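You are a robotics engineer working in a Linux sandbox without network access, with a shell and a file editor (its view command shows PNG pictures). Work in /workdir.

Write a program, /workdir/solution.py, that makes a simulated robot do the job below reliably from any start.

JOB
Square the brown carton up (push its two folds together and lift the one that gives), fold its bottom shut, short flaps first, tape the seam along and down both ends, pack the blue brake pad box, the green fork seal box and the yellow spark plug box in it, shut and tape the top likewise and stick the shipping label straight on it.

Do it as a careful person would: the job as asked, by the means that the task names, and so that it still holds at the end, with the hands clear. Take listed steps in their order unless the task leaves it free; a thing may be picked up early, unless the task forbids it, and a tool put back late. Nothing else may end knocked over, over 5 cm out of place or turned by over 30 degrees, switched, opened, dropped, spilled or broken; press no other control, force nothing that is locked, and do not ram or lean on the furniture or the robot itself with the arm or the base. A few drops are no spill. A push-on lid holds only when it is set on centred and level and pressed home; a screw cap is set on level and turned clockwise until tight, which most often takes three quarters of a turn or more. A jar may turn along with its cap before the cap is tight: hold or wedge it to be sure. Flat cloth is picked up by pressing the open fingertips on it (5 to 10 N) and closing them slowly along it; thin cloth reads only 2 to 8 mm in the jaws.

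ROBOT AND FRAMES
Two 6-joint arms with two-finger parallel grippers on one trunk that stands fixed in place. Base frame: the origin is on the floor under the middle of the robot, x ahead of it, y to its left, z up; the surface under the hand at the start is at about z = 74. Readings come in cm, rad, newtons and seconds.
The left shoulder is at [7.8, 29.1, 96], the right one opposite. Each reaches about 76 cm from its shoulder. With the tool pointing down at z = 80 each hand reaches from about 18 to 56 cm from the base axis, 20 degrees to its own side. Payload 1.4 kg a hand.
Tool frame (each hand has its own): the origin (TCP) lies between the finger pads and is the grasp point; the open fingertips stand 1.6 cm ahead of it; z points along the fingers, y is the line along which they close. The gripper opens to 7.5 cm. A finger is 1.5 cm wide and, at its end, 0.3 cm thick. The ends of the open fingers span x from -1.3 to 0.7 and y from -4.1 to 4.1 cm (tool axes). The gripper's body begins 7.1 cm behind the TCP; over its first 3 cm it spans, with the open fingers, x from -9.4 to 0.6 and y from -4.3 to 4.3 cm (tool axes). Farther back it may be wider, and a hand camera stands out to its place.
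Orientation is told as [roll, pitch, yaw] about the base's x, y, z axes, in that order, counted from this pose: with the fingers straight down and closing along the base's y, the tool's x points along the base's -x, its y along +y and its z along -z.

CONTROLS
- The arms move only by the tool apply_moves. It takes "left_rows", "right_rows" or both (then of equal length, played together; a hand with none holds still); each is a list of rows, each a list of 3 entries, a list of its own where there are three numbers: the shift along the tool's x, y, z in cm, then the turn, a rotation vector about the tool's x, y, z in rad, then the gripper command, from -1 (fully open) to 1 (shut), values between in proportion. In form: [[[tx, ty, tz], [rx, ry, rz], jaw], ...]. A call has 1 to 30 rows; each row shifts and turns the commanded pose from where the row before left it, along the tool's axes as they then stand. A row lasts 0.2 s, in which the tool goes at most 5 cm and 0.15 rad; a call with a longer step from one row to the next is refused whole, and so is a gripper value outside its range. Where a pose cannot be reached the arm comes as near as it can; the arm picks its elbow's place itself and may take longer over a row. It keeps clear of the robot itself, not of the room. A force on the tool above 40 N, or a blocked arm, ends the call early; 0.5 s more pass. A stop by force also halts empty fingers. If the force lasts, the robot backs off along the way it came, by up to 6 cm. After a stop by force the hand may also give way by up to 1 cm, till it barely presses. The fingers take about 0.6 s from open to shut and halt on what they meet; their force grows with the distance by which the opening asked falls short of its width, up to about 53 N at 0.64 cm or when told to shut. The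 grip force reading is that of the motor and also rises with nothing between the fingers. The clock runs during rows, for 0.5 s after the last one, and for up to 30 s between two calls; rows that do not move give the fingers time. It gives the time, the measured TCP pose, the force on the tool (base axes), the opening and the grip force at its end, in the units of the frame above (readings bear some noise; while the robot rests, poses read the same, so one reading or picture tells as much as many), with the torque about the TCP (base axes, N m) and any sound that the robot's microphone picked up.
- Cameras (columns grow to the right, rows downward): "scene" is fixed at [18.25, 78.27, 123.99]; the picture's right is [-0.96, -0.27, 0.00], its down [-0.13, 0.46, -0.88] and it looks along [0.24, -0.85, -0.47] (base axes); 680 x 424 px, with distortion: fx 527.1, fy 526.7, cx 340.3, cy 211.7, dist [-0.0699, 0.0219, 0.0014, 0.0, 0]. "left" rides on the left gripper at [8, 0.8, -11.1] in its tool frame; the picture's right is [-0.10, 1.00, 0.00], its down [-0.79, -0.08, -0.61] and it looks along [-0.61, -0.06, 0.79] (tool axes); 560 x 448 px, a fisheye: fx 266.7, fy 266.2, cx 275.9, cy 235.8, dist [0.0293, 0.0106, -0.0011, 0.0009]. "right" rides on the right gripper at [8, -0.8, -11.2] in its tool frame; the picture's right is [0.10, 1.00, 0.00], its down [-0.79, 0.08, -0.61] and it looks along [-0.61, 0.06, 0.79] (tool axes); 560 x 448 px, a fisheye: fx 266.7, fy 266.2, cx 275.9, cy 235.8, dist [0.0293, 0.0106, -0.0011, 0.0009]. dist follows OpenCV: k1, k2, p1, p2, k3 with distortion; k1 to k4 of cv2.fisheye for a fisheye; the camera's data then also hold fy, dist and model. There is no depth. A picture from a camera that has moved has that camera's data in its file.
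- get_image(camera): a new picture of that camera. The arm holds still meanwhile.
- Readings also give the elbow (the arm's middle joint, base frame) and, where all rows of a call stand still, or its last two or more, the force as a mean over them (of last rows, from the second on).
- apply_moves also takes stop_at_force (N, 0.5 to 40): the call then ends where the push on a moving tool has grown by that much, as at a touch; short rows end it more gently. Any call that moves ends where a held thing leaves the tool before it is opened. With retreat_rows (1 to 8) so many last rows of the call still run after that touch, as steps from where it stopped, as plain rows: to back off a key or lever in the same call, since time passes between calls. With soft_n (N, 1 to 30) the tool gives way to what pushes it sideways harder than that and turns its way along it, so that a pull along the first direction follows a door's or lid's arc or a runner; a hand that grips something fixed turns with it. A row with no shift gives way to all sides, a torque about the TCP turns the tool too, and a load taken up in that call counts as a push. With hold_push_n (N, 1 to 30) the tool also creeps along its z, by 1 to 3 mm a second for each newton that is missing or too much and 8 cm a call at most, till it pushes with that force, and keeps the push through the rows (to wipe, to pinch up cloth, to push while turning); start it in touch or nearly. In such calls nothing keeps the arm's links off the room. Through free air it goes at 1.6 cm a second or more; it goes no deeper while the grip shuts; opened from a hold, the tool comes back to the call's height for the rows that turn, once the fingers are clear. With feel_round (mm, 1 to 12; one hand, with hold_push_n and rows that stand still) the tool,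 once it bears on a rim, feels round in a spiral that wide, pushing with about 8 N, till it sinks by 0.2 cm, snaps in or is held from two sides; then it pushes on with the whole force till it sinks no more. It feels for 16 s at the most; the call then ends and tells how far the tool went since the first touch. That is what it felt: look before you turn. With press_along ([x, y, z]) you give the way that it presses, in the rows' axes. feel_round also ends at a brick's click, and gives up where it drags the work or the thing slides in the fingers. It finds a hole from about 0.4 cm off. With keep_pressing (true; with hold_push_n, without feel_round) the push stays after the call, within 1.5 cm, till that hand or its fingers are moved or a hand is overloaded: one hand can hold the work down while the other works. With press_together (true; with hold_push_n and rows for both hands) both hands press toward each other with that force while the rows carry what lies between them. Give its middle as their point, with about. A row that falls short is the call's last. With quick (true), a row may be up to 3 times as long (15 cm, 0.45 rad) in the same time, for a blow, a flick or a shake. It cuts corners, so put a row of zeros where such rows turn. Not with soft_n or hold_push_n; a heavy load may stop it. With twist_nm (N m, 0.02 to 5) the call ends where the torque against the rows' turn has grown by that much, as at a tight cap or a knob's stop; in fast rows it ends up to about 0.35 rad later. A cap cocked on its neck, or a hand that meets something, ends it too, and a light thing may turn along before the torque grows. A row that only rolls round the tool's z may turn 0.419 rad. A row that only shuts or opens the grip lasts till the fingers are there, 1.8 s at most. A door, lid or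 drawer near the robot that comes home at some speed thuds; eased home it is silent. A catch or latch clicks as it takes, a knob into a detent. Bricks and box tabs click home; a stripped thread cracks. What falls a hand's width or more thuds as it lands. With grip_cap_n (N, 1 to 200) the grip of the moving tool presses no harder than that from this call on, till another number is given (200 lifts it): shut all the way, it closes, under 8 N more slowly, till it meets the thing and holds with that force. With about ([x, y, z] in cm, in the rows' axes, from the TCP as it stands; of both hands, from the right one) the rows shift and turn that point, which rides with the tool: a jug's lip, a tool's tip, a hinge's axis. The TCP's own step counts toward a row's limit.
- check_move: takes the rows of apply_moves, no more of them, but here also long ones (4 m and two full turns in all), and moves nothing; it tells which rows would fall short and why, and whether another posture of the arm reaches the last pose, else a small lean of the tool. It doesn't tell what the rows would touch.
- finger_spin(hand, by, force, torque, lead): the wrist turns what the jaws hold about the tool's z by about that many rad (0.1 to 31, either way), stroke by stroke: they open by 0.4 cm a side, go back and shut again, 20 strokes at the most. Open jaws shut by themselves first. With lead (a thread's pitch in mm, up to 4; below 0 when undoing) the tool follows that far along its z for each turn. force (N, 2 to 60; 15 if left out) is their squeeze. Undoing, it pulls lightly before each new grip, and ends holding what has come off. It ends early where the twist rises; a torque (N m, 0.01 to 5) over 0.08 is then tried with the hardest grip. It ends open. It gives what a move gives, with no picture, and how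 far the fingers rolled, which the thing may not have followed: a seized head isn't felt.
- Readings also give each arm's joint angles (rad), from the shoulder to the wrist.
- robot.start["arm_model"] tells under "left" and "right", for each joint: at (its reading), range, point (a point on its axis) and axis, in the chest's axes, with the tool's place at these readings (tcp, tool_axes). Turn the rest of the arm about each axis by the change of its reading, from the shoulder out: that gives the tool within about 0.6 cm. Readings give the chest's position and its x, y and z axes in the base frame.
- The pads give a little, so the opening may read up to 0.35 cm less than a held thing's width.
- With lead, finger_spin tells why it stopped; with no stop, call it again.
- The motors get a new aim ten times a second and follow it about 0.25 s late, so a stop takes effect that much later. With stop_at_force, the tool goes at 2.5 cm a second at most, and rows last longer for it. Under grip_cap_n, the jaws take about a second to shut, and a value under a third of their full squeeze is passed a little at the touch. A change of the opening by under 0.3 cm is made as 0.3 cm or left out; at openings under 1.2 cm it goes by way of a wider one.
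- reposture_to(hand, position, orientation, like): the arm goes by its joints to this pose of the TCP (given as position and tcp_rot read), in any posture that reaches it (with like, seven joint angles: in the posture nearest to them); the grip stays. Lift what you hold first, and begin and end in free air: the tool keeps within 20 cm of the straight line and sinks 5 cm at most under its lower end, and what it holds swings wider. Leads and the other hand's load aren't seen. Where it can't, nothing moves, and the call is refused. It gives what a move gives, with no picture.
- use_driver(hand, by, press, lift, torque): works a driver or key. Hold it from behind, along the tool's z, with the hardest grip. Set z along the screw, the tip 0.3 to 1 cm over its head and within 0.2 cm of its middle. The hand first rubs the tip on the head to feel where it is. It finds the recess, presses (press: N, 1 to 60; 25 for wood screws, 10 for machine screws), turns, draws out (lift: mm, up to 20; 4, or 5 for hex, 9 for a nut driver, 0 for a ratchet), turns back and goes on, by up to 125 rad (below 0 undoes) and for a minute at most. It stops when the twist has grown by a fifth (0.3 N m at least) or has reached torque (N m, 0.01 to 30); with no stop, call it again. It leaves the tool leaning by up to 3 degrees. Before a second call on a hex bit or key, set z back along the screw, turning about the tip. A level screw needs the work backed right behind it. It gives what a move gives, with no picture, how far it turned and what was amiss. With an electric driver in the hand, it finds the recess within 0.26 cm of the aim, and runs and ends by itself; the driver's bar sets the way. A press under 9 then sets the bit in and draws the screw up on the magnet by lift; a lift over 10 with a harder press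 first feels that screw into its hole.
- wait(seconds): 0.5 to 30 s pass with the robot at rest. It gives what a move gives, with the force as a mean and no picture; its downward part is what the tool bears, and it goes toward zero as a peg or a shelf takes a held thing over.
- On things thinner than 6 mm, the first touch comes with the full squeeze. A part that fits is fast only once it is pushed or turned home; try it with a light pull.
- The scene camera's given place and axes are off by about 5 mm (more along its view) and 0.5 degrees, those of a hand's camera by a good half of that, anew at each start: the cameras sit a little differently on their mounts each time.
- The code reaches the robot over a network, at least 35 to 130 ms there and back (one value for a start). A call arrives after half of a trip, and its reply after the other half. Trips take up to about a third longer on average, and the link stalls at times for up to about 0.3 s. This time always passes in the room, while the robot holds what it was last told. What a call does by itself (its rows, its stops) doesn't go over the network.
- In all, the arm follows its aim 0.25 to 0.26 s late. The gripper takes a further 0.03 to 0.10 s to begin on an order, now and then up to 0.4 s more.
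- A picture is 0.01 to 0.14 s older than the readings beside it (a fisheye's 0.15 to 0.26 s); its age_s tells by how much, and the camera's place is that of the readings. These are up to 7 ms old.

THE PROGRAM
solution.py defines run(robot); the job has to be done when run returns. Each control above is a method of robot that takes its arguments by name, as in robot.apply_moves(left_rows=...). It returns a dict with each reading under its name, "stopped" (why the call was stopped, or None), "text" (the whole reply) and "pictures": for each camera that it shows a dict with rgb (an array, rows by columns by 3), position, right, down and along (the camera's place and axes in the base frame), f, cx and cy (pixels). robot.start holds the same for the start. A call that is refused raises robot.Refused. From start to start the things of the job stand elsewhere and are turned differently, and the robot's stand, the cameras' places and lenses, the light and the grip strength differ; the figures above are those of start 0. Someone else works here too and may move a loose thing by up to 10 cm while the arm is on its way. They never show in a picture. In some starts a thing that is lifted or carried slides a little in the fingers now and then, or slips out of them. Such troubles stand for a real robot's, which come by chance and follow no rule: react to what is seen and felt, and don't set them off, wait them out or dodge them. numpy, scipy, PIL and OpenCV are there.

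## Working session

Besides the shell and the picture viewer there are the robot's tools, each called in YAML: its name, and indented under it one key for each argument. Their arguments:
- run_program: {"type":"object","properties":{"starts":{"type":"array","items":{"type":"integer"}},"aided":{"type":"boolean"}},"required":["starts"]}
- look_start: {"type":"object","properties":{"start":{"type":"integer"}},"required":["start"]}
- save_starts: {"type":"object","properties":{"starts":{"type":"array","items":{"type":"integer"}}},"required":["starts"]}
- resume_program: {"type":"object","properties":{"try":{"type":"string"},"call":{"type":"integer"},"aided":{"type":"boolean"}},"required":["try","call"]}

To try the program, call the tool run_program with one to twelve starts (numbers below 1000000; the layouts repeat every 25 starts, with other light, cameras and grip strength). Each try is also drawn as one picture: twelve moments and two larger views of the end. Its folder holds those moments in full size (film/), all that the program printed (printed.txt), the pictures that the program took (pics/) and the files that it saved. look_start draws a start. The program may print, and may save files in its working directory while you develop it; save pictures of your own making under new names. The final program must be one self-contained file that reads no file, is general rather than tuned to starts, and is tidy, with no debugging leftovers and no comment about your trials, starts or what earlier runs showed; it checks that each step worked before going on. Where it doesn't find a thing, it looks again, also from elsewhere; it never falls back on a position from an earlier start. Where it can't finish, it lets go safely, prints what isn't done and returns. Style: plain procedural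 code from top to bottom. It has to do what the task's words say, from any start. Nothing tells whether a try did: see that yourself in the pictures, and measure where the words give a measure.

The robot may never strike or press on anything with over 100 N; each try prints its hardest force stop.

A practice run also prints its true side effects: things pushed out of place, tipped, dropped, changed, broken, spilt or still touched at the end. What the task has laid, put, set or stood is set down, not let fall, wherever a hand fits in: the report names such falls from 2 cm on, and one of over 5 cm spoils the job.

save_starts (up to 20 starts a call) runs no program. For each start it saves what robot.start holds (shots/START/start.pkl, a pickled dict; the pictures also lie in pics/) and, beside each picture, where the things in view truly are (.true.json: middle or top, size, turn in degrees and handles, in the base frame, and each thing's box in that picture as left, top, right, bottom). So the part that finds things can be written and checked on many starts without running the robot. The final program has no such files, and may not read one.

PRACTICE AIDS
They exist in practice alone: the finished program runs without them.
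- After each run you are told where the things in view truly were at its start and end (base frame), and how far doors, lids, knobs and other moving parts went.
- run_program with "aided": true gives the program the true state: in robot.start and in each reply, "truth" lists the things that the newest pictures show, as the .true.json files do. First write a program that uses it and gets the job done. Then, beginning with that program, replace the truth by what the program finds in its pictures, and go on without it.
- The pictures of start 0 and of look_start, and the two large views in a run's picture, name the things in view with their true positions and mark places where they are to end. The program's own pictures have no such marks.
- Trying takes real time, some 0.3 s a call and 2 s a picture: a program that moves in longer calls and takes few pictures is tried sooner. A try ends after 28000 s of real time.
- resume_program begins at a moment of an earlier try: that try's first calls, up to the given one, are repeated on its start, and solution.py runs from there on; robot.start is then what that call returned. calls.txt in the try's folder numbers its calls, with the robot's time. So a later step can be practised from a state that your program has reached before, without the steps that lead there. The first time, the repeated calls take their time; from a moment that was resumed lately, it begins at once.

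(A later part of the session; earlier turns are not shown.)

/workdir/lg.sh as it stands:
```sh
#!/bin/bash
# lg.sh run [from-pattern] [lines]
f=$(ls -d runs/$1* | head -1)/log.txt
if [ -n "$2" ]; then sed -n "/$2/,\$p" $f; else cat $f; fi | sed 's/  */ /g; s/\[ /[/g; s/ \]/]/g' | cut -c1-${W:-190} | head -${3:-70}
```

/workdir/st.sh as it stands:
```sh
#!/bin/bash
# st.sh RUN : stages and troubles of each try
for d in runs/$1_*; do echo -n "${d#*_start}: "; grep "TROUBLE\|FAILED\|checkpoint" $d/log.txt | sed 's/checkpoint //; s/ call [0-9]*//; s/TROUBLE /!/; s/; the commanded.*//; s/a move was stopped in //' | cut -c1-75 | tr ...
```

run_program:
  starts: [307,308,311,312,314,315]
  aided: true

```text
start 307: the program ran to its end; ended at 727 s after 407 calls; force stops 0; side effects: none; picture: runs/109_start307/film.png
truly, at the start (base frame, cm): brown carton middle [53.0, -17.0, 74.2], turned -90.0 degrees; blue brake pad box middle [45.7, 26.5, 75.8], turned 6.0 degrees; brown carton inside top [48.5, -17.0, 81.8], turned -90.0 degrees; green fork seal box middle [46.9, 11.7, 75.7], turned 5.0 degrees; yellow spark plug box middle [46.8, 19.1, 75.7], turned 7.0 degrees; shipping label middle [63.1, 6.1, 81.5], turned -107.0 degrees; orange spares tray middle [46.4, 19.1, 74.7], turned -84.0 degrees; brown carton left bottom flap middle [44.5, -13.5, 74.8], turned to 0.0 degrees (shut 90.0, open 0.0); brown carton front bottom flap middle [44.1, -17.0, 74.2], turned to 0.0 degrees (shut 90.0, open 0.0); brown carton left wall middle [53.0, -13.5, 74.8], turned to 2.0 degrees (shut 90.0, open 0.0); brown carton back bottom flap middle [44.1, -32.0, 75.1], turned to 0.0 degrees (shut 90.0, open 0.0); brown carton right bottom flap middle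 [44.5, -35.5, 74.4], turned to -0.0 degrees (shut 90.0, open 0.0); brown carton back wall middle [53.0, -32.0, 75.1], turned to 178.0 degrees (shut 90.0, open 0.0); label feeder middle [65.6, 5.3, 77.7], turned -107.0 degrees; brown carton left top flap middle [61.5, -13.5, 74.8], turned to 0.0 degrees (shut 90.0, open 0.0); brown carton right wall middle [53.0, -35.5, 74.4], turned to 2.0 degrees (shut 90.0, open 0.0)
truly, at the end (base frame, cm): brown carton middle [41.4, -25.9, 86.6], turned -54.0 degrees; blue brake pad box middle [45.7, 26.5, 75.8], turned 6.0 degrees; brown carton inside top [47.6, -21.4, 91.1], turned -54.0 degrees; green fork seal box middle [46.9, 11.7, 75.7], turned 5.0 degrees; yellow spark plug box middle [46.8, 19.1, 75.7], turned 7.0 degrees; shipping label middle [63.1, 6.1, 81.5], turned -107.0 degrees; brown carton left bottom flap middle [43.4, -15.8, 91.0], turned to 94.7 degrees (shut 90.0, open 0.0); brown carton left wall middle [41.3, -12.6, 86.6], turned to 87.6 degrees (shut 90.0, open 0.0); brown carton back bottom flap middle [51.9, -19.0, 94.3], turned to 46.9 degrees (shut 90.0, open 0.0); brown carton front bottom flap middle [43.6, -24.3, 94.3], turned to 46.8 degrees (shut 90.0, open 0.0); brown carton back wall middle [54.2, -17.4, 86.6], turned to 92.4 degrees (shut 90.0, open 0.0); brown carton left top flap middle [41.3, -12.6, 78.2], turned to -0.0 degrees (shut 90.0, open 0.0); brown carton right bottom flap middle [52.2, -27.6, 91.2], turned to 92.4 degrees (shut 90.0, open 0.0); brown carton right wall middle [54.3, -30.7, 86.6], turned to 87.6 degrees (shut 90.0, open 0.0); brown carton front top flap middle [41.4, -25.9, 77.8], turned to 0.9 degrees (shut 90.0, open 0.0); brown carton back top flap middle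 [54.2, -17.4, 77.8], turned to 0.6 degrees (shut 90.0, open 0.0)
truly, parts that move: brown carton left bottom flap turns from 90 (shut) to 0 (open) degrees: 0 at the start, 0 to 156 on the way, 94.7 at the end; brown carton front bottom flap turns from 90 (shut) to 0 (open) degrees: 0 at the start, -3 to 82.6 on the way, 46.8 at the end; brown carton left wall turns from 90 (shut) to 0 (open) degrees: 2 at the start, 2 to 135 on the way, 87.6 at the end; brown carton back bottom flap turns from 90 (shut) to 0 (open) degrees: 0 at the start, -1.5 to 82.8 on the way, 46.9 at the end; brown carton right bottom flap turns from 90 (shut) to 0 (open) degrees: -0 at the start, -0.1 to 152.7 on the way, 92.4 at the end; brown carton back wall turns from 90 (shut) to 0 (open) degrees: 178 at the start, 45 to 178 on the way, 92.4 at the end; brown carton left top flap turns from 90 (shut) to 0 (open) degrees: 0 at the start, 0 to 0 on the way, -0 at the end; brown carton right wall turns from 90 (shut) to 0 (open) degrees: 2 at the start, 2 to 135 on the way, 87.6 at the end
FAILED taped the tape gun was not found

start 308: the program ran to its end; ended at 1901 s after 1029 calls; force stops 0; side effects: none; picture: runs/109_start308/film.png
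truly, at the start (base frame, cm): brown carton middle [47.2, -21.6, 74.2], turned -90.0 degrees; blue brake pad box middle [42.3, 1.6, 75.8], turned -169.0 degrees; brown carton inside top [42.7, -21.6, 81.8], turned -90.0 degrees; green fork seal box middle [39.8, 16.3, 75.7], turned -170.0 degrees; yellow spark plug box middle [40.5, 8.8, 75.7], turned -168.0 degrees; shipping label middle [57.1, 6.7, 81.5], turned -79.0 degrees; orange spares tray middle [40.9, 8.9, 74.7], turned 101.0 degrees; brown carton left bottom flap middle [38.7, -18.1, 74.8], turned to 0.0 degrees (shut 90.0, open 0.0); brown carton front bottom flap middle [38.3, -21.6, 74.2], turned to 0.0 degrees (shut 90.0, open 0.0); brown carton back bottom flap middle [38.3, -36.6, 75.1], turned to 0.0 degrees (shut 90.0, open 0.0); brown carton left wall middle [47.2, -18.1, 74.8], turned to 2.0 degrees (shut 90.0, open 0.0); brown carton right bottom flap middle [38.7, -40.1, 74.4], turned to -0.0 degrees (shut 90.0, open 0.0); brown carton back wall middle [47.2, -36.6, 75.1], turned to 178.0 degrees (shut 90.0, open 0.0); label feeder middle [59.7, 7.2, 77.7], turned -79.0 degrees; brown carton right wall middle [47.2, -40.1, 74.4], turned to 2.0 degrees (shut 90.0, open 0.0); brown carton left top flap middle [55.7, -18.1, 74.8], turned to 0.0 degrees (shut 90.0, open 0.0)
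truly, at the end (base frame, cm): brown carton middle [51.8, -17.6, 79.2], turned -58.0 degrees; shipping label middle [42.9, -22.7, 84.5], turned -147.0 degrees; brown carton back top flap middle [42.3, -24.1, 84.3], turned to 90.3 degrees (shut 90.0, open 0.0); brown carton back wall middle [39.0, -26.1, 79.2], turned to 92.0 degrees (shut 90.0, open 0.0); brown carton right top flap middle [49.2, -28.2, 83.9], turned to 90.1 degrees (shut 90.0, open 0.0); brown carton right wall middle [51.3, -31.3, 79.2], turned to 88.0 degrees (shut 90.0, open 0.0); red tape gun middle [48.9, -54.7, 76.9], turned -6.0 degrees; brown carton left top flap middle [41.6, -15.5, 83.9], turned to 90.2 degrees (shut 90.0, open 0.0); brown carton front top flap middle [48.5, -19.6, 84.3], turned to 90.2 degrees (shut 90.0, open 0.0); brown carton left wall middle [39.5, -12.4, 79.2], turned to 88.0 degrees (shut 90.0, open 0.0); orange spares tray middle [40.9, 8.9, 74.7], turned 101.0 degrees
truly, parts that move: brown carton left bottom flap turns from 90 (shut) to 0 (open) degrees: 0 at the start, 0 to 155.1 on the way, 89.7 at the end; brown carton front bottom flap turns from 90 (shut) to 0 (open) degrees: 0 at the start, -0.6 to 90.5 on the way, 90 at the end; brown carton back bottom flap turns from 90 (shut) to 0 (open) degrees: 0 at the start, 0 to 90.4 on the way, 90 at the end; brown carton left wall turns from 90 (shut) to 0 (open) degrees: 2 at the start, 2 to 135 on the way, 88 at the end; brown carton right bottom flap turns from 90 (shut) to 0 (open) degrees: -0 at the start, -0.4 to 153.5 on the way, 89.7 at the end; brown carton back wall turns from 90 (shut) to 0 (open) degrees: 178 at the start, 45 to 178 on the way, 92 at the end; brown carton right wall turns from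 90 (shut) to 0 (open) degrees: 2 at the start, 2 to 135 on the way, 88 at the end; brown carton left top flap turns from 90 (shut) to 0 (open) degrees: 0 at the start, 0 to 148.7 on the way, 90.2 at the end

start 311: the program ran to its end; ended at 1164 s after 617 calls; force stops 0; side effects: none; picture: runs/109_start311/film.png
truly, at the start (base frame, cm): blue brake pad box middle [34.9, 12.7, 75.8], turned 5.0 degrees; brown carton inside top [38.5, -22.0, 81.8], turned -90.0 degrees; green fork seal box middle [35.9, -2.1, 75.7], turned 4.0 degrees; yellow spark plug box middle [35.9, 5.3, 75.7], turned 6.0 degrees; shipping label middle [52.9, 3.3, 81.5], turned -112.0 degrees; brown carton left bottom flap middle [34.5, -18.5, 74.8], turned to 0.0 degrees (shut 90.0, open 0.0); brown carton front bottom flap middle [34.1, -22.0, 74.2], turned to 0.0 degrees (shut 90.0, open 0.0); brown carton left wall middle [43.0, -18.5, 74.8], turned to 2.0 degrees (shut 90.0, open 0.0); orange spares tray middle [35.5, 5.3, 74.7], turned -85.0 degrees; brown carton back bottom flap middle [34.1, -37.0, 75.1], turned to 0.0 degrees (shut 90.0, open 0.0); brown carton left top flap middle [51.5, -18.5, 74.8], turned to 0.0 degrees (shut 90.0, open 0.0); brown carton front top flap middle [51.9, -22.0, 74.2], turned to 0.0 degrees (shut 90.0, open 0.0); brown carton back wall middle [43.0, -37.0, 75.1], turned to 178.0 degrees (shut 90.0, open 0.0); brown carton right bottom flap middle [34.5, -40.5, 74.4], turned to -0.0 degrees (shut 90.0, open 0.0); brown carton right wall middle [43.0, -40.5, 74.4], turned to 2.0 degrees (shut 90.0, open 0.0); brown carton back top flap middle [51.9, -37.0, 75.1], turned to 0.0 degrees (shut 90.0, open 0.0)
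truly, at the end (base frame, cm): brown carton middle [52.1, -18.7, 79.2], turned -56.0 degrees; green fork seal box middle [39.1, -0.4, 75.7], turned 5.0 degrees; yellow spark plug box middle [35.9, 5.3, 75.7], turned 6.0 degrees; shipping label middle [52.9, 3.3, 81.5], turned -112.0 degrees; brown carton left top flap middle [39.6, -14.0, 87.7], turned to -0.0 degrees (shut 90.0, open 0.0); orange spares tray middle [35.5, 5.3, 74.7], turned -85.0 degrees; brown carton left wall middle [39.6, -14.0, 79.2], turned to 87.9 degrees (shut 90.0, open 0.0); label feeder middle [55.3, 2.3, 77.7], turned -112.0 degrees; brown carton front top flap middle [52.1, -18.7, 88.1], turned to 0.5 degrees (shut 90.0, open 0.0); brown carton back top flap middle [39.7, -27.8, 88.1], turned to -0.9 degrees (shut 90.0, open 0.0); brown carton back wall middle [39.7, -27.8, 79.2], turned to 92.1 degrees (shut 90.0, open 0.0); brown carton back bottom flap middle [42.9, -25.6, 74.2], turned to 90.0 degrees (shut 90.0, open 0.0); brown carton right bottom flap middle [50.0, -29.4, 74.6], turned to 89.9 degrees (shut 90.0, open 0.0); brown carton right top flap middle [52.2, -32.5, 87.7], turned to 0.2 degrees (shut 90.0, open 0.0); brown carton right wall middle [52.2, -32.5, 79.2], turned to 87.9 degrees (shut 90.0, open 0.0)
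truly, parts that move: brown carton left bottom flap turns from 90 (shut) to 0 (open) degrees: 0 at the start, 0 to 154.8 on the way, 90.8 at the end; brown carton front bottom flap turns from 90 (shut) to 0 (open) degrees: 0 at the start, -2.2 to 90.4 on the way, 90.2 at the end; brown carton left wall turns from 90 (shut) to 0 (open) degrees: 2 at the start, 2 to 135 on the way, 87.9 at the end; brown carton back bottom flap turns from 90 (shut) to 0 (open) degrees: 0 at the start, -1.5 to 90.5 on the way, 90 at the end; brown carton left top flap turns from 90 (shut) to 0 (open) degrees: 0 at the start, 0 to 0 on the way, -0 at the end; brown carton front top flap turns from 90 (shut) to 0 (open) degrees: 0 at the start, 0 to 1.3 on the way, 0.5 at the end; brown carton back wall turns from 90 (shut) to 0 (open) degrees: 178 at the start, 45 to 178 on the way, 92.1 at the end; brown carton right bottom flap turns from 90 (shut) to 0 (open) degrees: -0 at the start, -0 to 156.1 on the way, 89.9 at the end
FAILED green the left hand finds no free way

start 312: the program ran to its end; ended at 512 s after 278 calls; force stops 0; side effects: none; picture: runs/109_start312/film.png
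truly, at the start (base frame, cm): brown carton middle [48.0, -7.0, 74.2], turned -90.0 degrees; blue brake pad box middle [42.0, 28.5, 75.8], turned 0.0 degrees; brown carton inside top [43.5, -7.0, 81.8], turned -90.0 degrees; green fork seal box middle [41.7, 13.6, 75.7], turned -1.0 degrees; yellow spark plug box middle [42.4, 21.0, 75.7], turned 1.0 degrees; shipping label middle [55.1, 20.9, 81.5], turned -91.0 degrees; orange spares tray middle [42.0, 21.0, 74.7], turned -90.0 degrees; brown carton left bottom flap middle [39.5, -3.5, 74.8], turned to 0.0 degrees (shut 90.0, open 0.0); brown carton front bottom flap middle [39.1, -7.0, 74.2], turned to 0.0 degrees (shut 90.0, open 0.0); brown carton back bottom flap middle [39.1, -22.0, 75.1], turned to 0.0 degrees (shut 90.0, open 0.0); label feeder middle [57.7, 20.8, 77.7], turned -91.0 degrees; brown carton left wall middle [48.0, -3.5, 74.8], turned to 2.0 degrees (shut 90.0, open 0.0); brown carton right bottom flap middle [39.5, -25.5, 74.4], turned to -0.0 degrees (shut 90.0, open 0.0); brown carton back wall middle [48.0, -22.0, 75.1], turned to 178.0 degrees (shut 90.0, open 0.0); brown carton right wall middle [48.0, -25.5, 74.4], turned to 2.0 degrees (shut 90.0, open 0.0); brown carton left top flap middle [56.5, -3.5, 74.8], turned to 0.0 degrees (shut 90.0, open 0.0)
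truly, at the end (base frame, cm): brown carton middle [31.8, -31.1, 86.6], turned -18.0 degrees; blue brake pad box middle [42.0, 28.5, 75.8], turned 0.0 degrees; green fork seal box middle [41.7, 13.6, 75.7], turned -1.0 degrees; yellow spark plug box middle [42.4, 21.0, 75.7], turned 1.0 degrees; brown carton front bottom flap middle [31.7, -31.2, 95.5], turned to -1.2 degrees (shut 90.0, open 0.0); brown carton left bottom flap middle [25.9, -21.6, 95.1], turned to 1.7 degrees (shut 90.0, open 0.0); brown carton right bottom flap middle [46.9, -28.4, 95.1], turned to 2.7 degrees (shut 90.0, open 0.0); brown carton back bottom flap middle [41.1, -18.9, 95.5], turned to -0.7 degrees (shut 90.0, open 0.0); brown carton left wall middle [25.8, -21.5, 86.6], turned to 70.0 degrees (shut 90.0, open 0.0); brown carton right wall middle [47.0, -28.5, 86.6], turned to 70.0 degrees (shut 90.0, open 0.0); brown carton front top flap middle [31.8, -31.1, 77.8], turned to 0.9 degrees (shut 90.0, open 0.0); brown carton back wall middle [41.1, -18.9, 86.6], turned to 110.0 degrees (shut 90.0, open 0.0); brown carton right top flap middle [47.0, -28.5, 78.2], turned to -0.0 degrees (shut 90.0, open 0.0); brown carton left top flap middle [25.8, -21.5, 78.2], turned to -0.0 degrees (shut 90.0, open 0.0); red tape gun middle [42.5, -56.2, 76.9], turned 23.0 degrees; brown carton back top flap middle [41.1, -18.9, 77.8], turned to -0.9 degrees (shut 90.0, open 0.0)
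truly, parts that move: brown carton left bottom flap turns from 90 (shut) to 0 (open) degrees: 0 at the start, 0 to 13.8 on the way, 1.7 at the end; brown carton front bottom flap turns from 90 (shut) to 0 (open) degrees: 0 at the start, -1.5 to 0.5 on the way, -1.2 at the end; brown carton back bottom flap turns from 90 (shut) to 0 (open) degrees: 0 at the start, -2.6 to 0 on the way, -0.7 at the end; brown carton left wall turns from 90 (shut) to 0 (open) degrees: 2 at the start, 2 to 132.8 on the way, 70 at the end; brown carton right bottom flap turns from 90 (shut) to 0 (open) degrees: -0 at the start, -0 to 12.2 on the way, 2.7 at the end; brown carton back wall turns from 90 (shut) to 0 (open) degrees: 178 at the start, 47.2 to 178 on the way, 110 at the end; brown carton right wall turns from 90 (shut) to 0 (open) degrees: 2 at the start, 2 to 132.8 on the way, 70 at the end; brown carton left top flap turns from 90 (shut) to 0 (open) degrees: 0 at the start, 0 to 0 on the way, -0 at the end
FAILED folded there is no room to pinch a flap

start 314: the program ran to its end; ended at 1859 s after 1013 calls; force stops 0; side effects: none; picture: runs/109_start314/film.png
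truly, at the start (base frame, cm): brown carton middle [52.3, -20.9, 74.2], turned -93.0 degrees; blue brake pad box middle [51.0, 21.0, 75.8], turned -7.0 degrees; brown carton inside top [47.9, -20.7, 81.8], turned -93.0 degrees; green fork seal box middle [48.8, 6.3, 75.7], turned -8.0 degrees; yellow spark plug box middle [50.4, 13.5, 75.7], turned -6.0 degrees; shipping label middle [65.0, 8.0, 81.5], turned -86.0 degrees; brown carton left bottom flap middle [44.0, -16.9, 74.8], turned to 0.0 degrees (shut 90.0, open 0.0); brown carton front bottom flap middle [43.4, -20.4, 74.2], turned to 0.0 degrees (shut 90.0, open 0.0); brown carton back bottom flap middle [42.6, -35.4, 75.1], turned to 0.0 degrees (shut 90.0, open 0.0); brown carton left wall middle [52.5, -17.4, 74.8], turned to 2.0 degrees (shut 90.0, open 0.0); brown carton right bottom flap middle [42.8, -38.9, 74.4], turned to -0.0 degrees (shut 90.0, open 0.0); brown carton back wall middle [51.5, -35.9, 75.1], turned to 178.0 degrees (shut 90.0, open 0.0); brown carton left top flap middle [61.0, -17.8, 74.8], turned to 0.0 degrees (shut 90.0, open 0.0); brown carton front top flap middle [61.2, -21.4, 74.2], turned to 0.0 degrees (shut 90.0, open 0.0); brown carton back top flap middle [60.4, -36.3, 75.1], turned to 0.0 degrees (shut 90.0, open 0.0); orange spares tray middle [50.0, 13.6, 74.7], turned -97.0 degrees
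truly, at the end (base frame, cm): brown carton middle [52.9, -17.5, 79.2], turned -58.0 degrees; shipping label middle [44.2, -23.0, 84.5], turned -148.0 degrees; brown carton back top flap middle [43.3, -24.0, 84.3], turned to 90.3 degrees (shut 90.0, open 0.0); brown carton back wall middle [40.1, -26.0, 79.2], turned to 92.2 degrees (shut 90.0, open 0.0); brown carton right top flap middle [50.2, -28.1, 83.9], turned to 90.1 degrees (shut 90.0, open 0.0); brown carton right wall middle [52.3, -31.3, 79.2], turned to 87.8 degrees (shut 90.0, open 0.0); brown carton left top flap middle [42.7, -15.4, 83.9], turned to 90.5 degrees (shut 90.0, open 0.0); brown carton front top flap middle [49.6, -19.5, 84.3], turned to 90.2 degrees (shut 90.0, open 0.0); red tape gun middle [54.0, -58.0, 76.9], turned -15.0 degrees; brown carton left wall middle [40.6, -12.3, 79.2], turned to 87.8 degrees (shut 90.0, open 0.0); orange spares tray middle [50.0, 13.6, 74.7], turned -97.0 degrees
truly, parts that move: brown carton left bottom flap turns from 90 (shut) to 0 (open) degrees: 0 at the start, 0 to 156 on the way, 89.7 at the end; brown carton front bottom flap turns from 90 (shut) to 0 (open) degrees: 0 at the start, -2.6 to 90.5 on the way, 90 at the end; brown carton back bottom flap turns from 90 (shut) to 0 (open) degrees: 0 at the start, -1.5 to 90.4 on the way, 90 at the end; brown carton left wall turns from 90 (shut) to 0 (open) degrees: 2 at the start, 2 to 135 on the way, 87.8 at the end; brown carton right bottom flap turns from 90 (shut) to 0 (open) degrees: -0 at the start, -0.2 to 154.6 on the way, 89.7 at the end; brown carton back wall turns from 90 (shut) to 0 (open) degrees: 178 at the start, 45 to 178 on the way, 92.2 at the end; brown carton left top flap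 turns from 90 (shut) to 0 (open) degrees: 0 at the start, 0 to 149.4 on the way, 90.5 at the end; brown carton front top flap turns from 90 (shut) to 0 (open) degrees: 0 at the start, 0 to 90.3 on the way, 90.2 at the end

start 315: the program ran to its end; ended at 1866 s after 1018 calls; force stops 0; side effects: none; picture: runs/109_start315/film.png
truly, at the start (base frame, cm): blue brake pad box middle [47.0, 24.5, 75.8], turned -8.0 degrees; brown carton inside top [48.5, -12.0, 81.8], turned -90.0 degrees; green fork seal box middle [44.6, 9.8, 75.7], turned -9.0 degrees; yellow spark plug box middle [46.3, 17.0, 75.7], turned -7.0 degrees; shipping label middle [62.2, 11.2, 81.5], turned -109.0 degrees; orange spares tray middle [45.9, 17.0, 74.7], turned -98.0 degrees; brown carton left bottom flap middle [44.5, -8.5, 74.8], turned to 0.0 degrees (shut 90.0, open 0.0); brown carton front bottom flap middle [44.1, -12.0, 74.2], turned to 0.0 degrees (shut 90.0, open 0.0); brown carton back bottom flap middle [44.1, -27.0, 75.1], turned to 0.0 degrees (shut 90.0, open 0.0); brown carton left wall middle [53.0, -8.5, 74.8], turned to 2.0 degrees (shut 90.0, open 0.0); brown carton right bottom flap middle [44.5, -30.5, 74.4], turned to -0.0 degrees (shut 90.0, open 0.0); brown carton back wall middle [53.0, -27.0, 75.1], turned to 178.0 degrees (shut 90.0, open 0.0); label feeder middle [64.7, 10.3, 77.7], turned -109.0 degrees; brown carton right wall middle [53.0, -30.5, 74.4], turned to 2.0 degrees (shut 90.0, open 0.0); brown carton left top flap middle [61.5, -8.5, 74.8], turned to 0.0 degrees (shut 90.0, open 0.0)
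truly, at the end (base frame, cm): brown carton middle [53.6, -17.0, 79.2], turned -59.0 degrees; shipping label middle [45.0, -22.3, 84.5], turned -148.0 degrees; brown carton back top flap middle [44.0, -23.5, 84.3], turned to 90.3 degrees (shut 90.0, open 0.0); brown carton back wall middle [40.7, -25.5, 79.2], turned to 92.6 degrees (shut 90.0, open 0.0); brown carton right top flap middle [50.8, -27.7, 83.9], turned to 90.1 degrees (shut 90.0, open 0.0); brown carton right wall middle [52.9, -30.9, 79.2], turned to 87.4 degrees (shut 90.0, open 0.0); brown carton left top flap middle [43.5, -14.9, 83.9], turned to 90.3 degrees (shut 90.0, open 0.0); brown carton back bottom flap middle [44.0, -23.5, 74.2], turned to 90.0 degrees (shut 90.0, open 0.0); brown carton front top flap middle [50.3, -19.0, 84.3], turned to 90.2 degrees (shut 90.0, open 0.0); orange spares tray middle [45.9, 17.0, 74.7], turned -98.0 degrees; red tape gun middle [54.4, -52.0, 76.9], turned 9.0 degrees; brown carton left wall middle [41.4, -11.7, 79.2], turned to 87.4 degrees (shut 90.0, open 0.0)
truly, parts that move: brown carton left bottom flap turns from 90 (shut) to 0 (open) degrees: 0 at the start, 0 to 155.2 on the way, 89.7 at the end; brown carton front bottom flap turns from 90 (shut) to 0 (open) degrees: 0 at the start, -2.4 to 90.4 on the way, 90 at the end; brown carton back bottom flap turns from 90 (shut) to 0 (open) degrees: 0 at the start, -1.3 to 90.4 on the way, 90 at the end; brown carton left wall turns from 90 (shut) to 0 (open) degrees: 2 at the start, 2 to 135 on the way, 87.4 at the end; brown carton right bottom flap turns from 90 (shut) to 0 (open) degrees: -0 at the start, -0 to 154.2 on the way, 89.7 at the end; brown carton back wall turns from 90 (shut) to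 0 (open) degrees: 178 at the start, 45 to 178 on the way, 92.6 at the end; brown carton right wall turns from 90 (shut) to 0 (open) degrees: 2 at the start, 2 to 135 on the way, 87.4 at the end; brown carton left top flap turns from 90 (shut) to 0 (open) degrees: 0 at the start, 0 to 149.2 on the way, 90.3 at the end
```

```bash
cd /workdir; ./st.sh 109; W=220 ./lg.sh 109_start307 "== tape" 30; W=220 ./lg.sh 109_start307 "gun" 16
```

```text
307: ready;square;stand;folded;!row 27 (right hand): the held thing left the tool;!the tape gun was not found;!the tape gun was not found;!the tape gun was not found;FAILED taped the tape gun was not found;
308: ready;square;stand;folded;taped;upright;blue;green;yellow;topfolded;toptaped;label;home;
311: ready;square;stand;folded;taped;upright;blue;!the green box has moved;!the left hand finds no free way;!the left hand finds no free way;!the left hand finds no free way;FAILED green the left hand finds no free way;
312: ready;square;stand;!a short flap does not give;!a move was out of reach;!there is no room to pinch a flap;!there is no room to pinch a flap;FAILED folded there is no room to pinch a flap;
314: ready;square;stand;folded;taped;upright;blue;green;yellow;topfolded;toptaped;label;home;
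315: ready;square;stand;folded;taped;upright;blue;green;yellow;topfolded;toptaped;label;home;
== tape 5.8
carton [0.02 -0.03 -0.12 91.85 47.92 48.35] [0.94 0.52 0.91] [0.98 0.92 1.] err [0.2 -0.87 0.] spread 0.10 sq 87.6
gun [58.99 -62.93 25.56] 0.81 0.68
gun again [-0.14 -0.56 -0.86] 0.7195121951219512
gun #359 [41.4, -25.9, 86.6] -54.0 90 bb=47 fb=47 lb=95 rb=92 ft=1 lw=88 R[40.2 -68.9 78.5] e[0.1 -0.3 0.1] F[0 0 -6] g2.2 d4.5/6
 !! 360 ['1.0/2', '27.0/38'] heard: thud | stopped in row 27 (right hand): the held thing left the tool; the commanded pose is now the measured one
regain left True 0.0/0
regain right True 0.0/0
TROUBLE a move was stopped in row 27 (right hand): the held thing left the tool; the commanded pose is now the measured one
== tape 5.8
carton [-0.08 -0.08 0.79 92.58 48.09 48.26] [0.96 0.7 0.92] [0.98 0.93 0.99] err [0.12 -0.96 0.] spread 0.05 sq 87.6
gun [46.09 -40.83 111.02] 0.62 0.34
gun [43.35 -42.78 117.76] 0.63 0.25
gun [45.8 -41.29 112.25] 0.66 0.44
TROUBLE the tape gun was not found
== tape 5.8
carton [-0.01 -0.03 -0.13 92.09 47.65 47.08] [0.99 0.65 0.81] [0.98 0.92 1.] err [0.11 -0.99 0.] spread 0.04 sq 87.6
gun [40.7 -42.76 122.27] 0.63 0.31
gun [40.19 -42.96 123.76] 0.63 0.24
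gun [45.85 -41.27 112.22] 0.67 0.43
TROUBLE the tape gun was not found
== tape 5.8
carton [0.09 0.12 -0.48 92. 47.91 47.37] [0.98 0.63 0.91] [0.98 0.92 1.] err [0.21 -0.86 0.] spread 0.09 sq 87.6
gun [46.05 -40.91 111.16] 0.64 0.36
gun [43.64 -42.68 116.93] 0.64 0.26
gun [45.76 -41.31 112.39] 0.67 0.44
TROUBLE the tape gun was not found
FAILED taped the tape gun was not found
== seek_gun 56.09693045840945 -57.00722774223802
gun [69.41 -58.43 5.2] 0.87 0.74
decide set the gun down [40.2 -68.83 25.28] 1.0
spots work [48. -23. 125.] turning [46. -18. 92.] gun [69. -58. 5.] rest [59. -63. 25.]
== move_gun
gun [69.37 -58.49 4.98] 0.89 0.72
decide take the gun [29.53 0.07] 1.0
gun again [0.28 0.24 0.64] 0.7619047619047619
gun #83 [53.0, -17.0, 74.2] -90.0 0 rw=2 R[51. -57. 78.6] e[0.1 -0.1 -0.1] F[2 -1 -6] g2.2 d5.0/7
put #88 [53.0, -17.0, 74.2] -90.0 0 lw=2 R[40.8 -68.1 75.5] e[-0.2 0.3 -0.1] F[-3 2 2] g2.2 d1.7/1
gun [58.86 -63.17 25.32] 0.8 0.68
checkpoint ready call 93
== square_up <itertools.cycle object at 0x7fded5c45ac0>
carton [0.19 0.12 0.28 1.51] [0.96 1. 0.94] [0.99 0.98 1.] err [0.17 -0.88 -0.08] spread 0.11 sq 2.0
decide hold the left fold [22.79 33.03 15.28] 1.0
decide slide the carton [22.79 33.03 15.28] 1.0
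```

View /workdir/runs/109_start307/film.png

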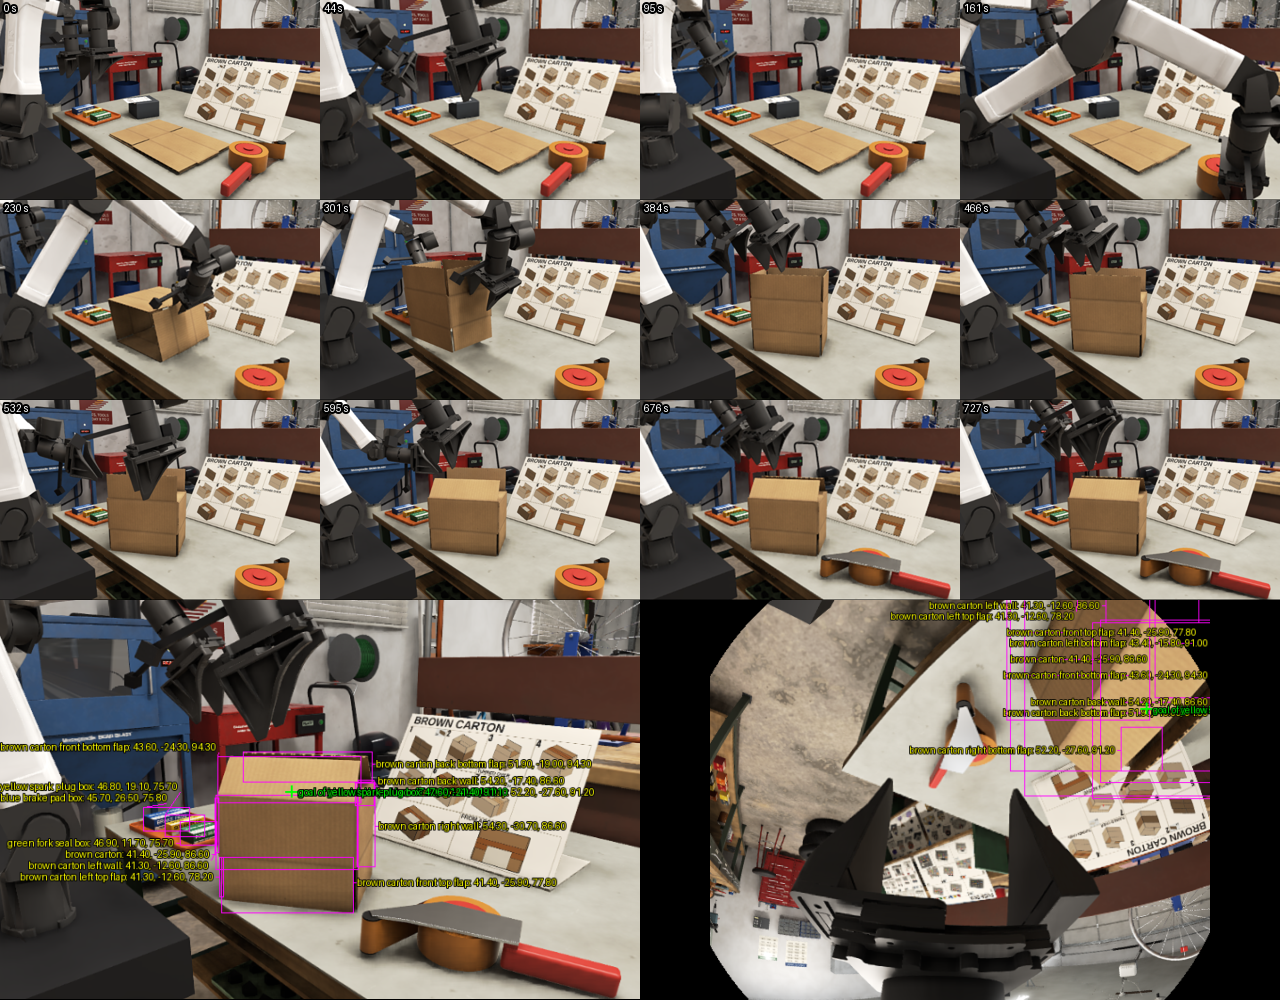

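```bash
cd /workdir && sed -n '357,364p' runs/109_start307/calls.txt | cut -c1-260; grep -c "left the tool" runs/*/log.txt | grep -v ":0"; echo; W=230 ./lg.sh 109_start311 "== pack green" 40
```

```text
357 660.3 s apply_moves
358 661.5 s apply_moves
359 662.6 s apply_moves
360 669.3 s apply_moves
361 670.0 s reposture_to
362 670.8 s reposture_to
363 672.0 s apply_moves
364 675.7 s apply_moves
runs/049_start1/log.txt:1
runs/068_start1/log.txt:2
runs/097_start202/log.txt:1
runs/097_start204/log.txt:1
runs/097_start206/log.txt:1
runs/098_start205/log.txt:1
runs/100_start213/log.txt:2
runs/105_start311/log.txt:1
runs/105_start314/log.txt:3
runs/109_start307/log.txt:3
runs/109_start308/log.txt:2
runs/109_start314/log.txt:3
runs/109_start315/log.txt:3

== pack green
carton [0. 0.1 -0.44 87.77] [0.93 0.52 0.87] [0.99 0.96 0.99] err [0.43 0.39 0.07] spread 0.06 sq 87.9
green [36.14 -1.99 4.18] 5.6 [0.7, 0.4] 0.98
yellow [36.13 5.34 7.18] 2.6 [0.76, 0.76] 0.94
ways right {'left': ((np.float64(22.0), 0), 1.0), 'right': ((np.float64(22.0), 0), 1.0)}
green [39.16 -0.17 6.16] 5.6 [0.73, 0.46] 0.88
TROUBLE the green box has moved
== pack green
 no way left (0.25, 2.5) [1.5 1.2] [0.6 0.49]
 no way left (0.25, 1.2) [1.5 1.5] [0.6 0.6]
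 no way left (0.25,) [1.5] [0.6]
TROUBLE the left hand finds no free way
== pack green
 no way left (0.25, 2.5) [1.5 1.2] [0.6 0.49]
 no way left (0.25, 1.2) [1.5 1.5] [0.6 0.6]
 no way left (0.25,) [1.5] [0.6]
TROUBLE the left hand finds no free way
== pack green
 no way left (0.25, 2.5) [1.5 1.2] [0.6 0.49]
 no way left (0.25, 1.2) [1.5 1.5] [0.6 0.6]
 no way left (0.25,) [1.5] [0.6]
TROUBLE the left hand finds no free way
FAILED green the left hand finds no free way
```

```bash
cd /workdir && W=250 ./lg.sh 109_start312 "checkpoint stand" 45; cat dev/peek.py mk.sh
```

```text
checkpoint stand call 183
== push_short_flaps 152
carton [0.03 -0.06 -0.41 94.3] [0.82 0.82 0.81] [0.97 0.98 0.99] err [-0.68 -0.26 0.] spread 0.12 sq 86.9
decide pinch a flap [48.99 -7.] 1.0
decide pinch a flap [30.01 3.15] 1.0
carton [-0.15 0.09 -0.21 92.31] [0.83 0.8 0.83] [0.96 0.98 0.98] err [-0.83 -0.18 0.] spread 0.05 sq 86.9
pinch #207 [37.1, -17.6, 86.6] -89.0 90 bt=1 lw=88 L[36.2 -12.4 96.5] e[-0.2 -0.2 -0.3] F[-2 2 1] g0.3 d1.0/1 R[48.4 -29.1 96.] e[-0.1 0.1 -0.] F[-2 -1 0] g0.3 d0.5/1
over #208 [40.0, -26.9, 87.6] -55.0 90 bt=1 lw=89 L[36.1 -22.7 97.5] e[-0.4 0. -0.] F[-2 1 0] g0.3 d0.9/1 R[55.5 -29.8 96.9] e[-0.3 -0. 0.2] F[-2 0 0] g0.3 d0.6/1
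set #211 [40.4, -27.2, 87.7] -55.0 90 bt=1 lw=89 L[36.5 -22.8 97.5] e[0. -0. 0.] F[-1 1 -4] g0.3 d3.1/4 R[55.8 -29.8 97.] e[-0. 0. 0.3] F[-5 1 0] g0.3 d0.7/1
down #212 [40.3, -27.1, 86.7] -55.0 90 bt=2 lw=90 L[36.5 -22.7 96.6] e[0. 0. -0.2] F[2 -4 0] g0.3 d2.1/3 R[55.8 -29.6 96.] e[-0. 0.1 0.] F[4 -1 4] g0.3 d0.5/2
free #214 [40.3, -27.0, 86.6] -55.0 90 bt=2 lw=90 L[36.8 -22.9 101.3] e[0.3 -0.1 0.5] F[-2 5 -2] g3.0 d1.3/2 R[56. -29.7 100.3] e[0.2 0.1 0.3] F[-5 1 -3] g2.9 d0.9/2
carton [-0.02 0.13 0.65 90.42] [0.78 0.73 0.95] [0.96 0.99 0.99] err [-0.62 -0.25 0.] spread 0.06 sq 89.5
plan fold a short flap 1.0 -15:[9, -5, 61] 30:[9, -5, 61] 50:[9, -5, 61] 70:[9, -5, 61] 100:[9, -5, 61] 125:[9, -5, 59]
plan fold a short flap 0.9 -15:[18, 16] 40:[16, 8] 65:[16, 8] 90:[13, 9] 123:[11, 10] 152:[11, 11]
carton [-0.09 0.15 -0.4 89.7] [0.74 0.56 0.92] [0.98 0.97 1.] err [-0.71 -0.1 0.] spread 0.05 sq 89.5
a0 #231 [39.9, -26.2, 86.7] -54.0 90 lb=7 rb=7 bt=1 lw=86 L[37. -15.2 96.9] e[0. -0.1 0.3] F[-4 3 1] g0.0 d0.7/0 R[49.9 -33.7 97.] e[-0.4 0.5 0.] F[6 -4 2] g1.6 d1.8/2
a12 #232 [40.0, -26.4, 86.6] -55.0 90 lb=14 rb=12 bt=1 lw=85 L[37.8 -15.8 96.9] e[-0. 0.1 0.1] F[-5 6 0] g0.0 d0.7/1 R[49.6 -33.5 96.9] e[0.1 -0.2 0.1] F[6 -4 2] g1.6 d2.4/4
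a30 #233 [35.0, -27.2, 86.6] -27.0 90 bb=-3 fb=-2 lb=2 rb=6 lw=46 L[39.3 -16.9 95.6] e[0.3 0.3 -0.9] F[-4 3 0] g0.0 d0.5/1 R[48.8 -32.2 96.4] e[-0. 0.4 0.3] F[5 -2 2] g3.1 d1.7/3
a52 #234 [32.4, -27.5, 86.6] -18.0 90 fb=-1 lb=2 rb=3 lw=45 L[40.4 -18.4 94.4] e[0.3 0.5 -1.] F[-3 5 1] g0.0 d1.3/3 R[47.5 -31.5 94.1] e[-1.1 0.5 -0.4] F[-5 1 -1] g5.2 d0.7/2
a75 #235 [31.6, -28.1, 86.6] -15.0 90 bb=-1 fb=-1 lb=2 rb=4 lw=46 L[40.8 -18.9 92.] e[-0.1 0.9 -1.4] F[-3 4 1] g0.0 d1.8/3 R[48.5 -31.9 91.6] e[-0.5 0.2 -0.6] F[-4 1 -1] g7.2 d0.6/2
a90 #236 [31.5, -28.4, 86.6] -14.0 90 bb=-1 fb=-1 lb=2 rb=4 lw=45 L[40.9 -19.4 91.8] e[-0.1 0.6 -0.] F[-5 6 3] g0.0 d3.5/5 R[48.6 -32.5 90.2] e[-0.4 -0.3 -0.6] F[-5 1 0] g7.2 d0.8/1
a125 #237 [31.5, -28.6, 86.6] -13.0 90 bb=-1 fb=-1 lb=2 rb=4 bt=-1 ft=1 lw=44 L[40.9 -19.7 91.7] e[0.5 -0.6 3.] F[-4 6 8] g0.0 d7.0/11 R[48.7 -32.5 90.1] e[-0.3 -0.4 -0.6] F[-4 0 0] g7.2 d0.7/1
TROUBLE a short flap does not give
== push_short_flaps 152
carton [-8.88 0.43 18.77 91.77 48.53 1.96] [0.5 0.28 0.54] [0.97 0.87 0.95] err [0.58 2.7 0.] spread 2.17 sq 70.0
decide pinch a flap [52.06 -6.83] 1.0
decide pinch a flap [48.82 0.79] 0.39
 !! 254 ['1.2/1', '2.5/5'] right hand out of reach, approached as far as the arm can: row 18 (row 18: the arm would meet the other arm; short by 1.7 cm and 0.052 rad)
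regain left True 0.1/0
regain right True 0.1/1
TROUBLE a move was out of reach
== push_short_flaps 152
carton [-2.89 -1.89 20.14 95.42 48.53 0.88] [0.58 0.41 0.57] [0.98 0.93 0.98] err [-2.31 0.82 0.] spread 1.34 sq 70.0
decide pinch a flap [76.18 -4.86] 0.06
decide pinch a flap [87.45 2.] -1.01
TROUBLE there is no room to pinch a flap
== push_short_flaps 152
carton [-0.05 0.01 -0.99 95.19 48.53 1.13] [0.7 0.45 0.71] [0.98 0.92 0.99] err [-2.36 0.82 0.] spread 1.26 sq 70.0
decide pinch a flap [75.91 -4.36] 0.18
decide pinch a flap [85.4 -1.8] -1.08
TROUBLE there is no room to pinch a flap
FAILED folded there is no room to pinch a flap

def run(robot):
    restore(robot)
    for h in HANDS: resync(h)
    for k, t in truth().items():
        if 'flap' in k or 'wall' in k or k == 'brown carton': log(k, {a: b for a, b in t.items() if a not in ('name', 'box')})
    for n in ('scene', 'left', 'right'): shot(n, n)
    log(S.last['text'][:900])
#!/bin/bash
# mk.sh [-c checkpoint.pkl] files...
ck=""; if [ "$1" = "-c" ]; then ck=$2; shift 2; fi
cat src/[a-y]_*.py src/z_dev.py > solution.py
if [ -n "$ck" ]; then echo "CHECKPOINT = '$(base64 -w0 $ck)'" >> solution.py; python3 -c "import pickle;print('resume at call',pickle.load(open('$ck','rb'))[0])"; fi
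cat "$@" >> solution.py; python3 -m py_compile solution.py
```

```bash
cd /workdir && grep -B1 "left the tool" runs/109_start3{08,14,15}/log.txt runs/105_start31[14]/log.txt runs/100_start213/log.txt runs/097*/log.txt runs/098*/log.txt | grep -v "^--" | sed 's/  */ /g; s/log.txt//; s/runs.//' | cut -c1-210 | head -44
```

```text
109_start308/-k135 #245 [39.7, -26.9, 86.6] -55.0 90 lb=128 rb=133 ft=1 lw=90 L[ 40. -19.3 88.2] e[-0.4 0.2 -0.4] F[-3 2 1] g0.0 d3.5/6 R[ 49.1 -32. 87.8] e[-0.2 0.8 -0.2] F[-6 2 2] g3.9 d1.3/1
109_start308/: !! 246 ['3.8/7', '1.5/1'] stopped in row 4 (right hand): the held thing left the tool; the commanded pose is now the measured one
109_start308/-k135 #280 [39.4, -27.5, 86.7] -54.0 90 lb=136 rb=93 ft=1 lw=89 L[27.5 36.2 98.6] e[-0.1 0.1 0.1] F[2 1 0] g7.3 d0.6/1 R[ 37.5 -17.3 87.4] e[-0. -0.2 -0.4] F[-2 -3 1] g3.8 d0.6/1
109_start308/: !! 281 ['0.6/1', '0.3/0'] stopped in row 4 (right hand): the held thing left the tool; the commanded pose is now the measured one
109_start314/-k135 #227 [40.5, -27.2, 86.6] -56.0 90 bb=-2 fb=-1 lb=127 rb=135 ft=1 lw=89 L[ 41.4 -19.3 88.2] e[-0.3 0.2 -0.4] F[-3 2 0] g0.0 d3.6/6 R[ 50.1 -32.2 87.9] e[-0.4 0.7 -0.1] F[-4 2 1] g3.7 d1.4/1
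109_start314/: !! 228 ['3.8/7', '1.5/1'] stopped in row 4 (right hand): the held thing left the tool; the commanded pose is now the measured one
109_start314/-k135 #258 [40.8, -27.9, 86.6] -55.0 90 bb=-1 fb=-1 lb=134 rb=94 bt=1 ft=1 lw=88 L[27.3 36. 98.6] e[-0.2 -0.1 0.1] F[2 0 1] g7.3 d0.4/1 R[ 39.4 -17.4 87.5] e[-0. -0.3 -0.3] F[-2 -2 3] g4.1 d1.0/2
109_start314/: !! 259 ['0.3/1', '0.3/1'] stopped in row 4 (right hand): the held thing left the tool; the commanded pose is now the measured one
109_start314/-k135 #778 [52.8, -18.1, 79.2] -57.0 90 bb=90 fb=90 lb=90 bt=-1 lt=137 rt=89 lw=88 L[27.5 36.4 98.5] e[-0.1 0.2 0. ] F[ 2 -1 1] g7.5 d0.5/1 R[ 38.8 -16.1 80.1] e[-0. -0.5 -0.3] F[-1 -4 0] g3.7 d0.8
109_start314/: !! 779 ['0.6/1', '0.7/1'] stopped in row 4 (right hand): the held thing left the tool; the commanded pose is now the measured one
109_start315/-k135 #240 [41.3, -26.7, 86.6] -54.0 90 bb=-1 fb=-1 lb=126 rb=134 bt=1 ft=1 lw=89 L[ 41.6 -19.3 88.1] e[-0.3 0.1 -0.6] F[-2 2 1] g0.0 d3.5/6 R[ 50.4 -31.8 87.8] e[-0.6 0.9 -0.1] F[-4 2 1] g3.8 d1.6
109_start315/: !! 241 ['3.6/6', '1.7/2'] stopped in row 4 (right hand): the held thing left the tool; the commanded pose is now the measured one
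109_start315/-k135 #274 [41.3, -27.1, 86.6] -52.0 90 bb=-1 fb=-1 lb=136 rb=94 bt=1 ft=1 lw=88 L[27.4 36. 98.4] e[-0.2 -0.2 -0.1] F[1 0 1] g7.3 d0.4/1 R[ 38.7 -17. 87.6] e[-0.1 -0.2 -0.2] F[-2 -2 2] g3.7 d0.8/1
109_start315/: !! 275 ['0.4/1', '0.3/1'] stopped in row 4 (right hand): the held thing left the tool; the commanded pose is now the measured one
109_start315/-k135 #773 [53.6, -17.3, 79.2] -57.0 90 bb=90 fb=90 bt=-1 lt=135 rt=89 lw=87 L[27.3 36.2 98.6] e[-0.3 0. 0.1] F[2 0 2] g7.5 d0.4/1 R[ 38.9 -15.8 80.3] e[-0.1 -0.3 -0.2] F[-1 -3 0] g3.7 d1.0/2
109_start315/: !! 774 ['0.4/1', '0.9/1'] stopped in row 4 (right hand): the held thing left the tool; the commanded pose is now the measured one
105_start311/-k135 #266 [39.2, -27.7, 86.7] -55.0 90 lb=135 rb=94 ft=1 lw=89 L[27.4 36.2 98.6] e[-0.2 0. 0.1] F[2 0 2] g7.5 d0.4/1 R[ 37.9 -17.4 87.4] e[-0.1 -0. -0.4] F[0 0 0] g4.2 d0.4/0
105_start311/: !! 267 ['0.4/1', '0.6/2'] stopped in row 4 (right hand): the held thing left the tool; the commanded pose is now the measured one
105_start314/-k135 #226 [40.7, -27.7, 86.6] -53.0 90 bb=-2 fb=-2 lb=118 rb=134 ft=1 lw=87 L[ 42.1 -19.3 89.1] e[ 0.3 -0. 0.5] F[-1 1 3] g0.0 d4.5/8 R[ 50.4 -32.3 87.9] e[-0.1 0.4 -0.1] F[-5 1 0] g3.8 d1.2/1
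105_start314/: !! 227 ['4.6/8', '1.3/1'] stopped in row 4 (right hand): the held thing left the tool; the commanded pose is now the measured one
105_start314/-k123 #255 [40.6, -27.8, 86.6] -53.0 90 bb=-1 fb=-1 lb=126 rb=94 ft=1 lw=87 L[27.1 35. 95.8] e[-0.5 -1.2 -2.7] F[2 0 0] g7.5 d2.8/7 R[ 38.9 -17.5 87.5] e[-0.1 -0.1 -0.3] F[ 1 -1 3] g6.5 d1.3/2
105_start314/: !! 256 ['2.8/7', '0.8/1'] stopped in row 4 (right hand): the held thing left the tool; the commanded pose is now the measured one
105_start314/-k135 #257 [40.3, -27.7, 86.7] -54.0 90 bb=-1 fb=-1 lb=138 rb=94 ft=1 lw=87 L[27.1 35. 95.8] e[-0.5 -1.2 -2.7] F[-1 0 0] g7.5 d2.8/6 R[ 38.6 -17.2 87.3] e[-0.2 -0. -0.5] F[ 1 0 -1] g3.7 d1.2/2
105_start314/: !! 258 ['2.8/6', '1.0/1'] stopped in row 4 (right hand): the held thing left the tool; the commanded pose is now the measured one
100_start213/-k135 #268 [39.8, -28.1, 86.6] -54.0 90 fb=-1 lb=128 rb=137 ft=1 lw=89 L[ 39.8 -20.1 88.2] e[-0.5 0.2 -0.5] F[-2 2 1] g0.0 d3.5/6 R[ 48.9 -32.6 87.5] e[-0.6 0.7 -0.3] F[-4 3 -1] g3.7 d1.5/1
100_start213/: !! 269 ['3.8/7', '1.6/2'] stopped in row 4 (right hand): the held thing left the tool; the commanded pose is now the measured one
100_start213/-k135 #298 [40.1, -29.5, 86.6] -51.0 90 fb=-1 lb=139 rb=95 ft=1 lw=88 L[27.2 35.5 96.3] e[-0.4 -0.7 -2.2] F[2 0 0] g7.5 d2.3/5 R[ 36.8 -19.1 87.3] e[-0.2 -0.3 -0.5] F[-1 -2 3] g3.7 d0.9/2
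100_start213/: !! 299 ['2.4/5', '0.4/1'] stopped in row 4 (right hand): the held thing left the tool; the commanded pose is now the measured one
097_start202/-k135 #310 [42.4, -27.9, 86.6] -51.0 90 bb=-1 fb=-1 lb=134 rb=95 bt=1 lt=1 lw=90 L[27.5 36.2 98.5] e[-0.1 -0. 0. ] F[1 0 1] g7.5 d0.5/1 R[ 39. -18.5 87.4] e[-0.3 -0.2 -0.4] F[3 1 0] g4.0 d0.7/2
097_start202/: !! 311 ['0.5/1', '0.8/2'] stopped in row 4 (right hand): the held thing left the tool; the commanded pose is now the measured one
097_start204/-k135 #278 [42.3, -26.4, 86.7] -55.0 90 bb=-1 lb=140 rb=95 bt=1 lt=1 lw=89 L[27.2 36.3 98.5] e[-0.4 0.1 -0.1] F[2 0 0] g7.5 d0.3/1 R[ 39.9 -16. 87. ] e[-0.3 0. -0.7] F[2 1 0] g3.7 d0.8/2
097_start204/: !! 279 ['0.3/1', '0.9/2'] stopped in row 4 (right hand): the held thing left the tool; the commanded pose is now the measured one
097_start206/-k135 #420 [40.4, -33.5, 86.6] -54.0 90 bb=1 lb=133 rb=96 bt=1 lt=1 lw=88 L[27.3 36.1 98.7] e[-0.3 -0. 0.2] F[1 1 1] g7.5 d0.4/1 R[ 38. -24.1 87.5] e[-0.3 -0.2 -0.3] F[4 0 1] g4.1 d0.4/1
097_start206/: !! 421 ['0.4/1', '0.6/2'] stopped in row 4 (right hand): the held thing left the tool; the commanded pose is now the measured one
098_start205/-k135 #293 [36.4, -27.2, 86.6] -64.0 86 fb=-6 rb=137 bt=1 lt=-1 lw=88 L[ 33.1 -23.1 96.6] e[-0.7 -0.2 -0.1] F[ 0 -1 2] g0.3 d2.0/4 R[ 45.2 -34.2 87.9] e[ 0.1 0.5 -0. ] F[-3 3 1] g3.7 d1.2/3
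098_start205/: !! 294 ['2.1/4', '1.3/2'] stopped in row 4 (right hand): the held thing left the tool; the commanded pose is now the measured one
```

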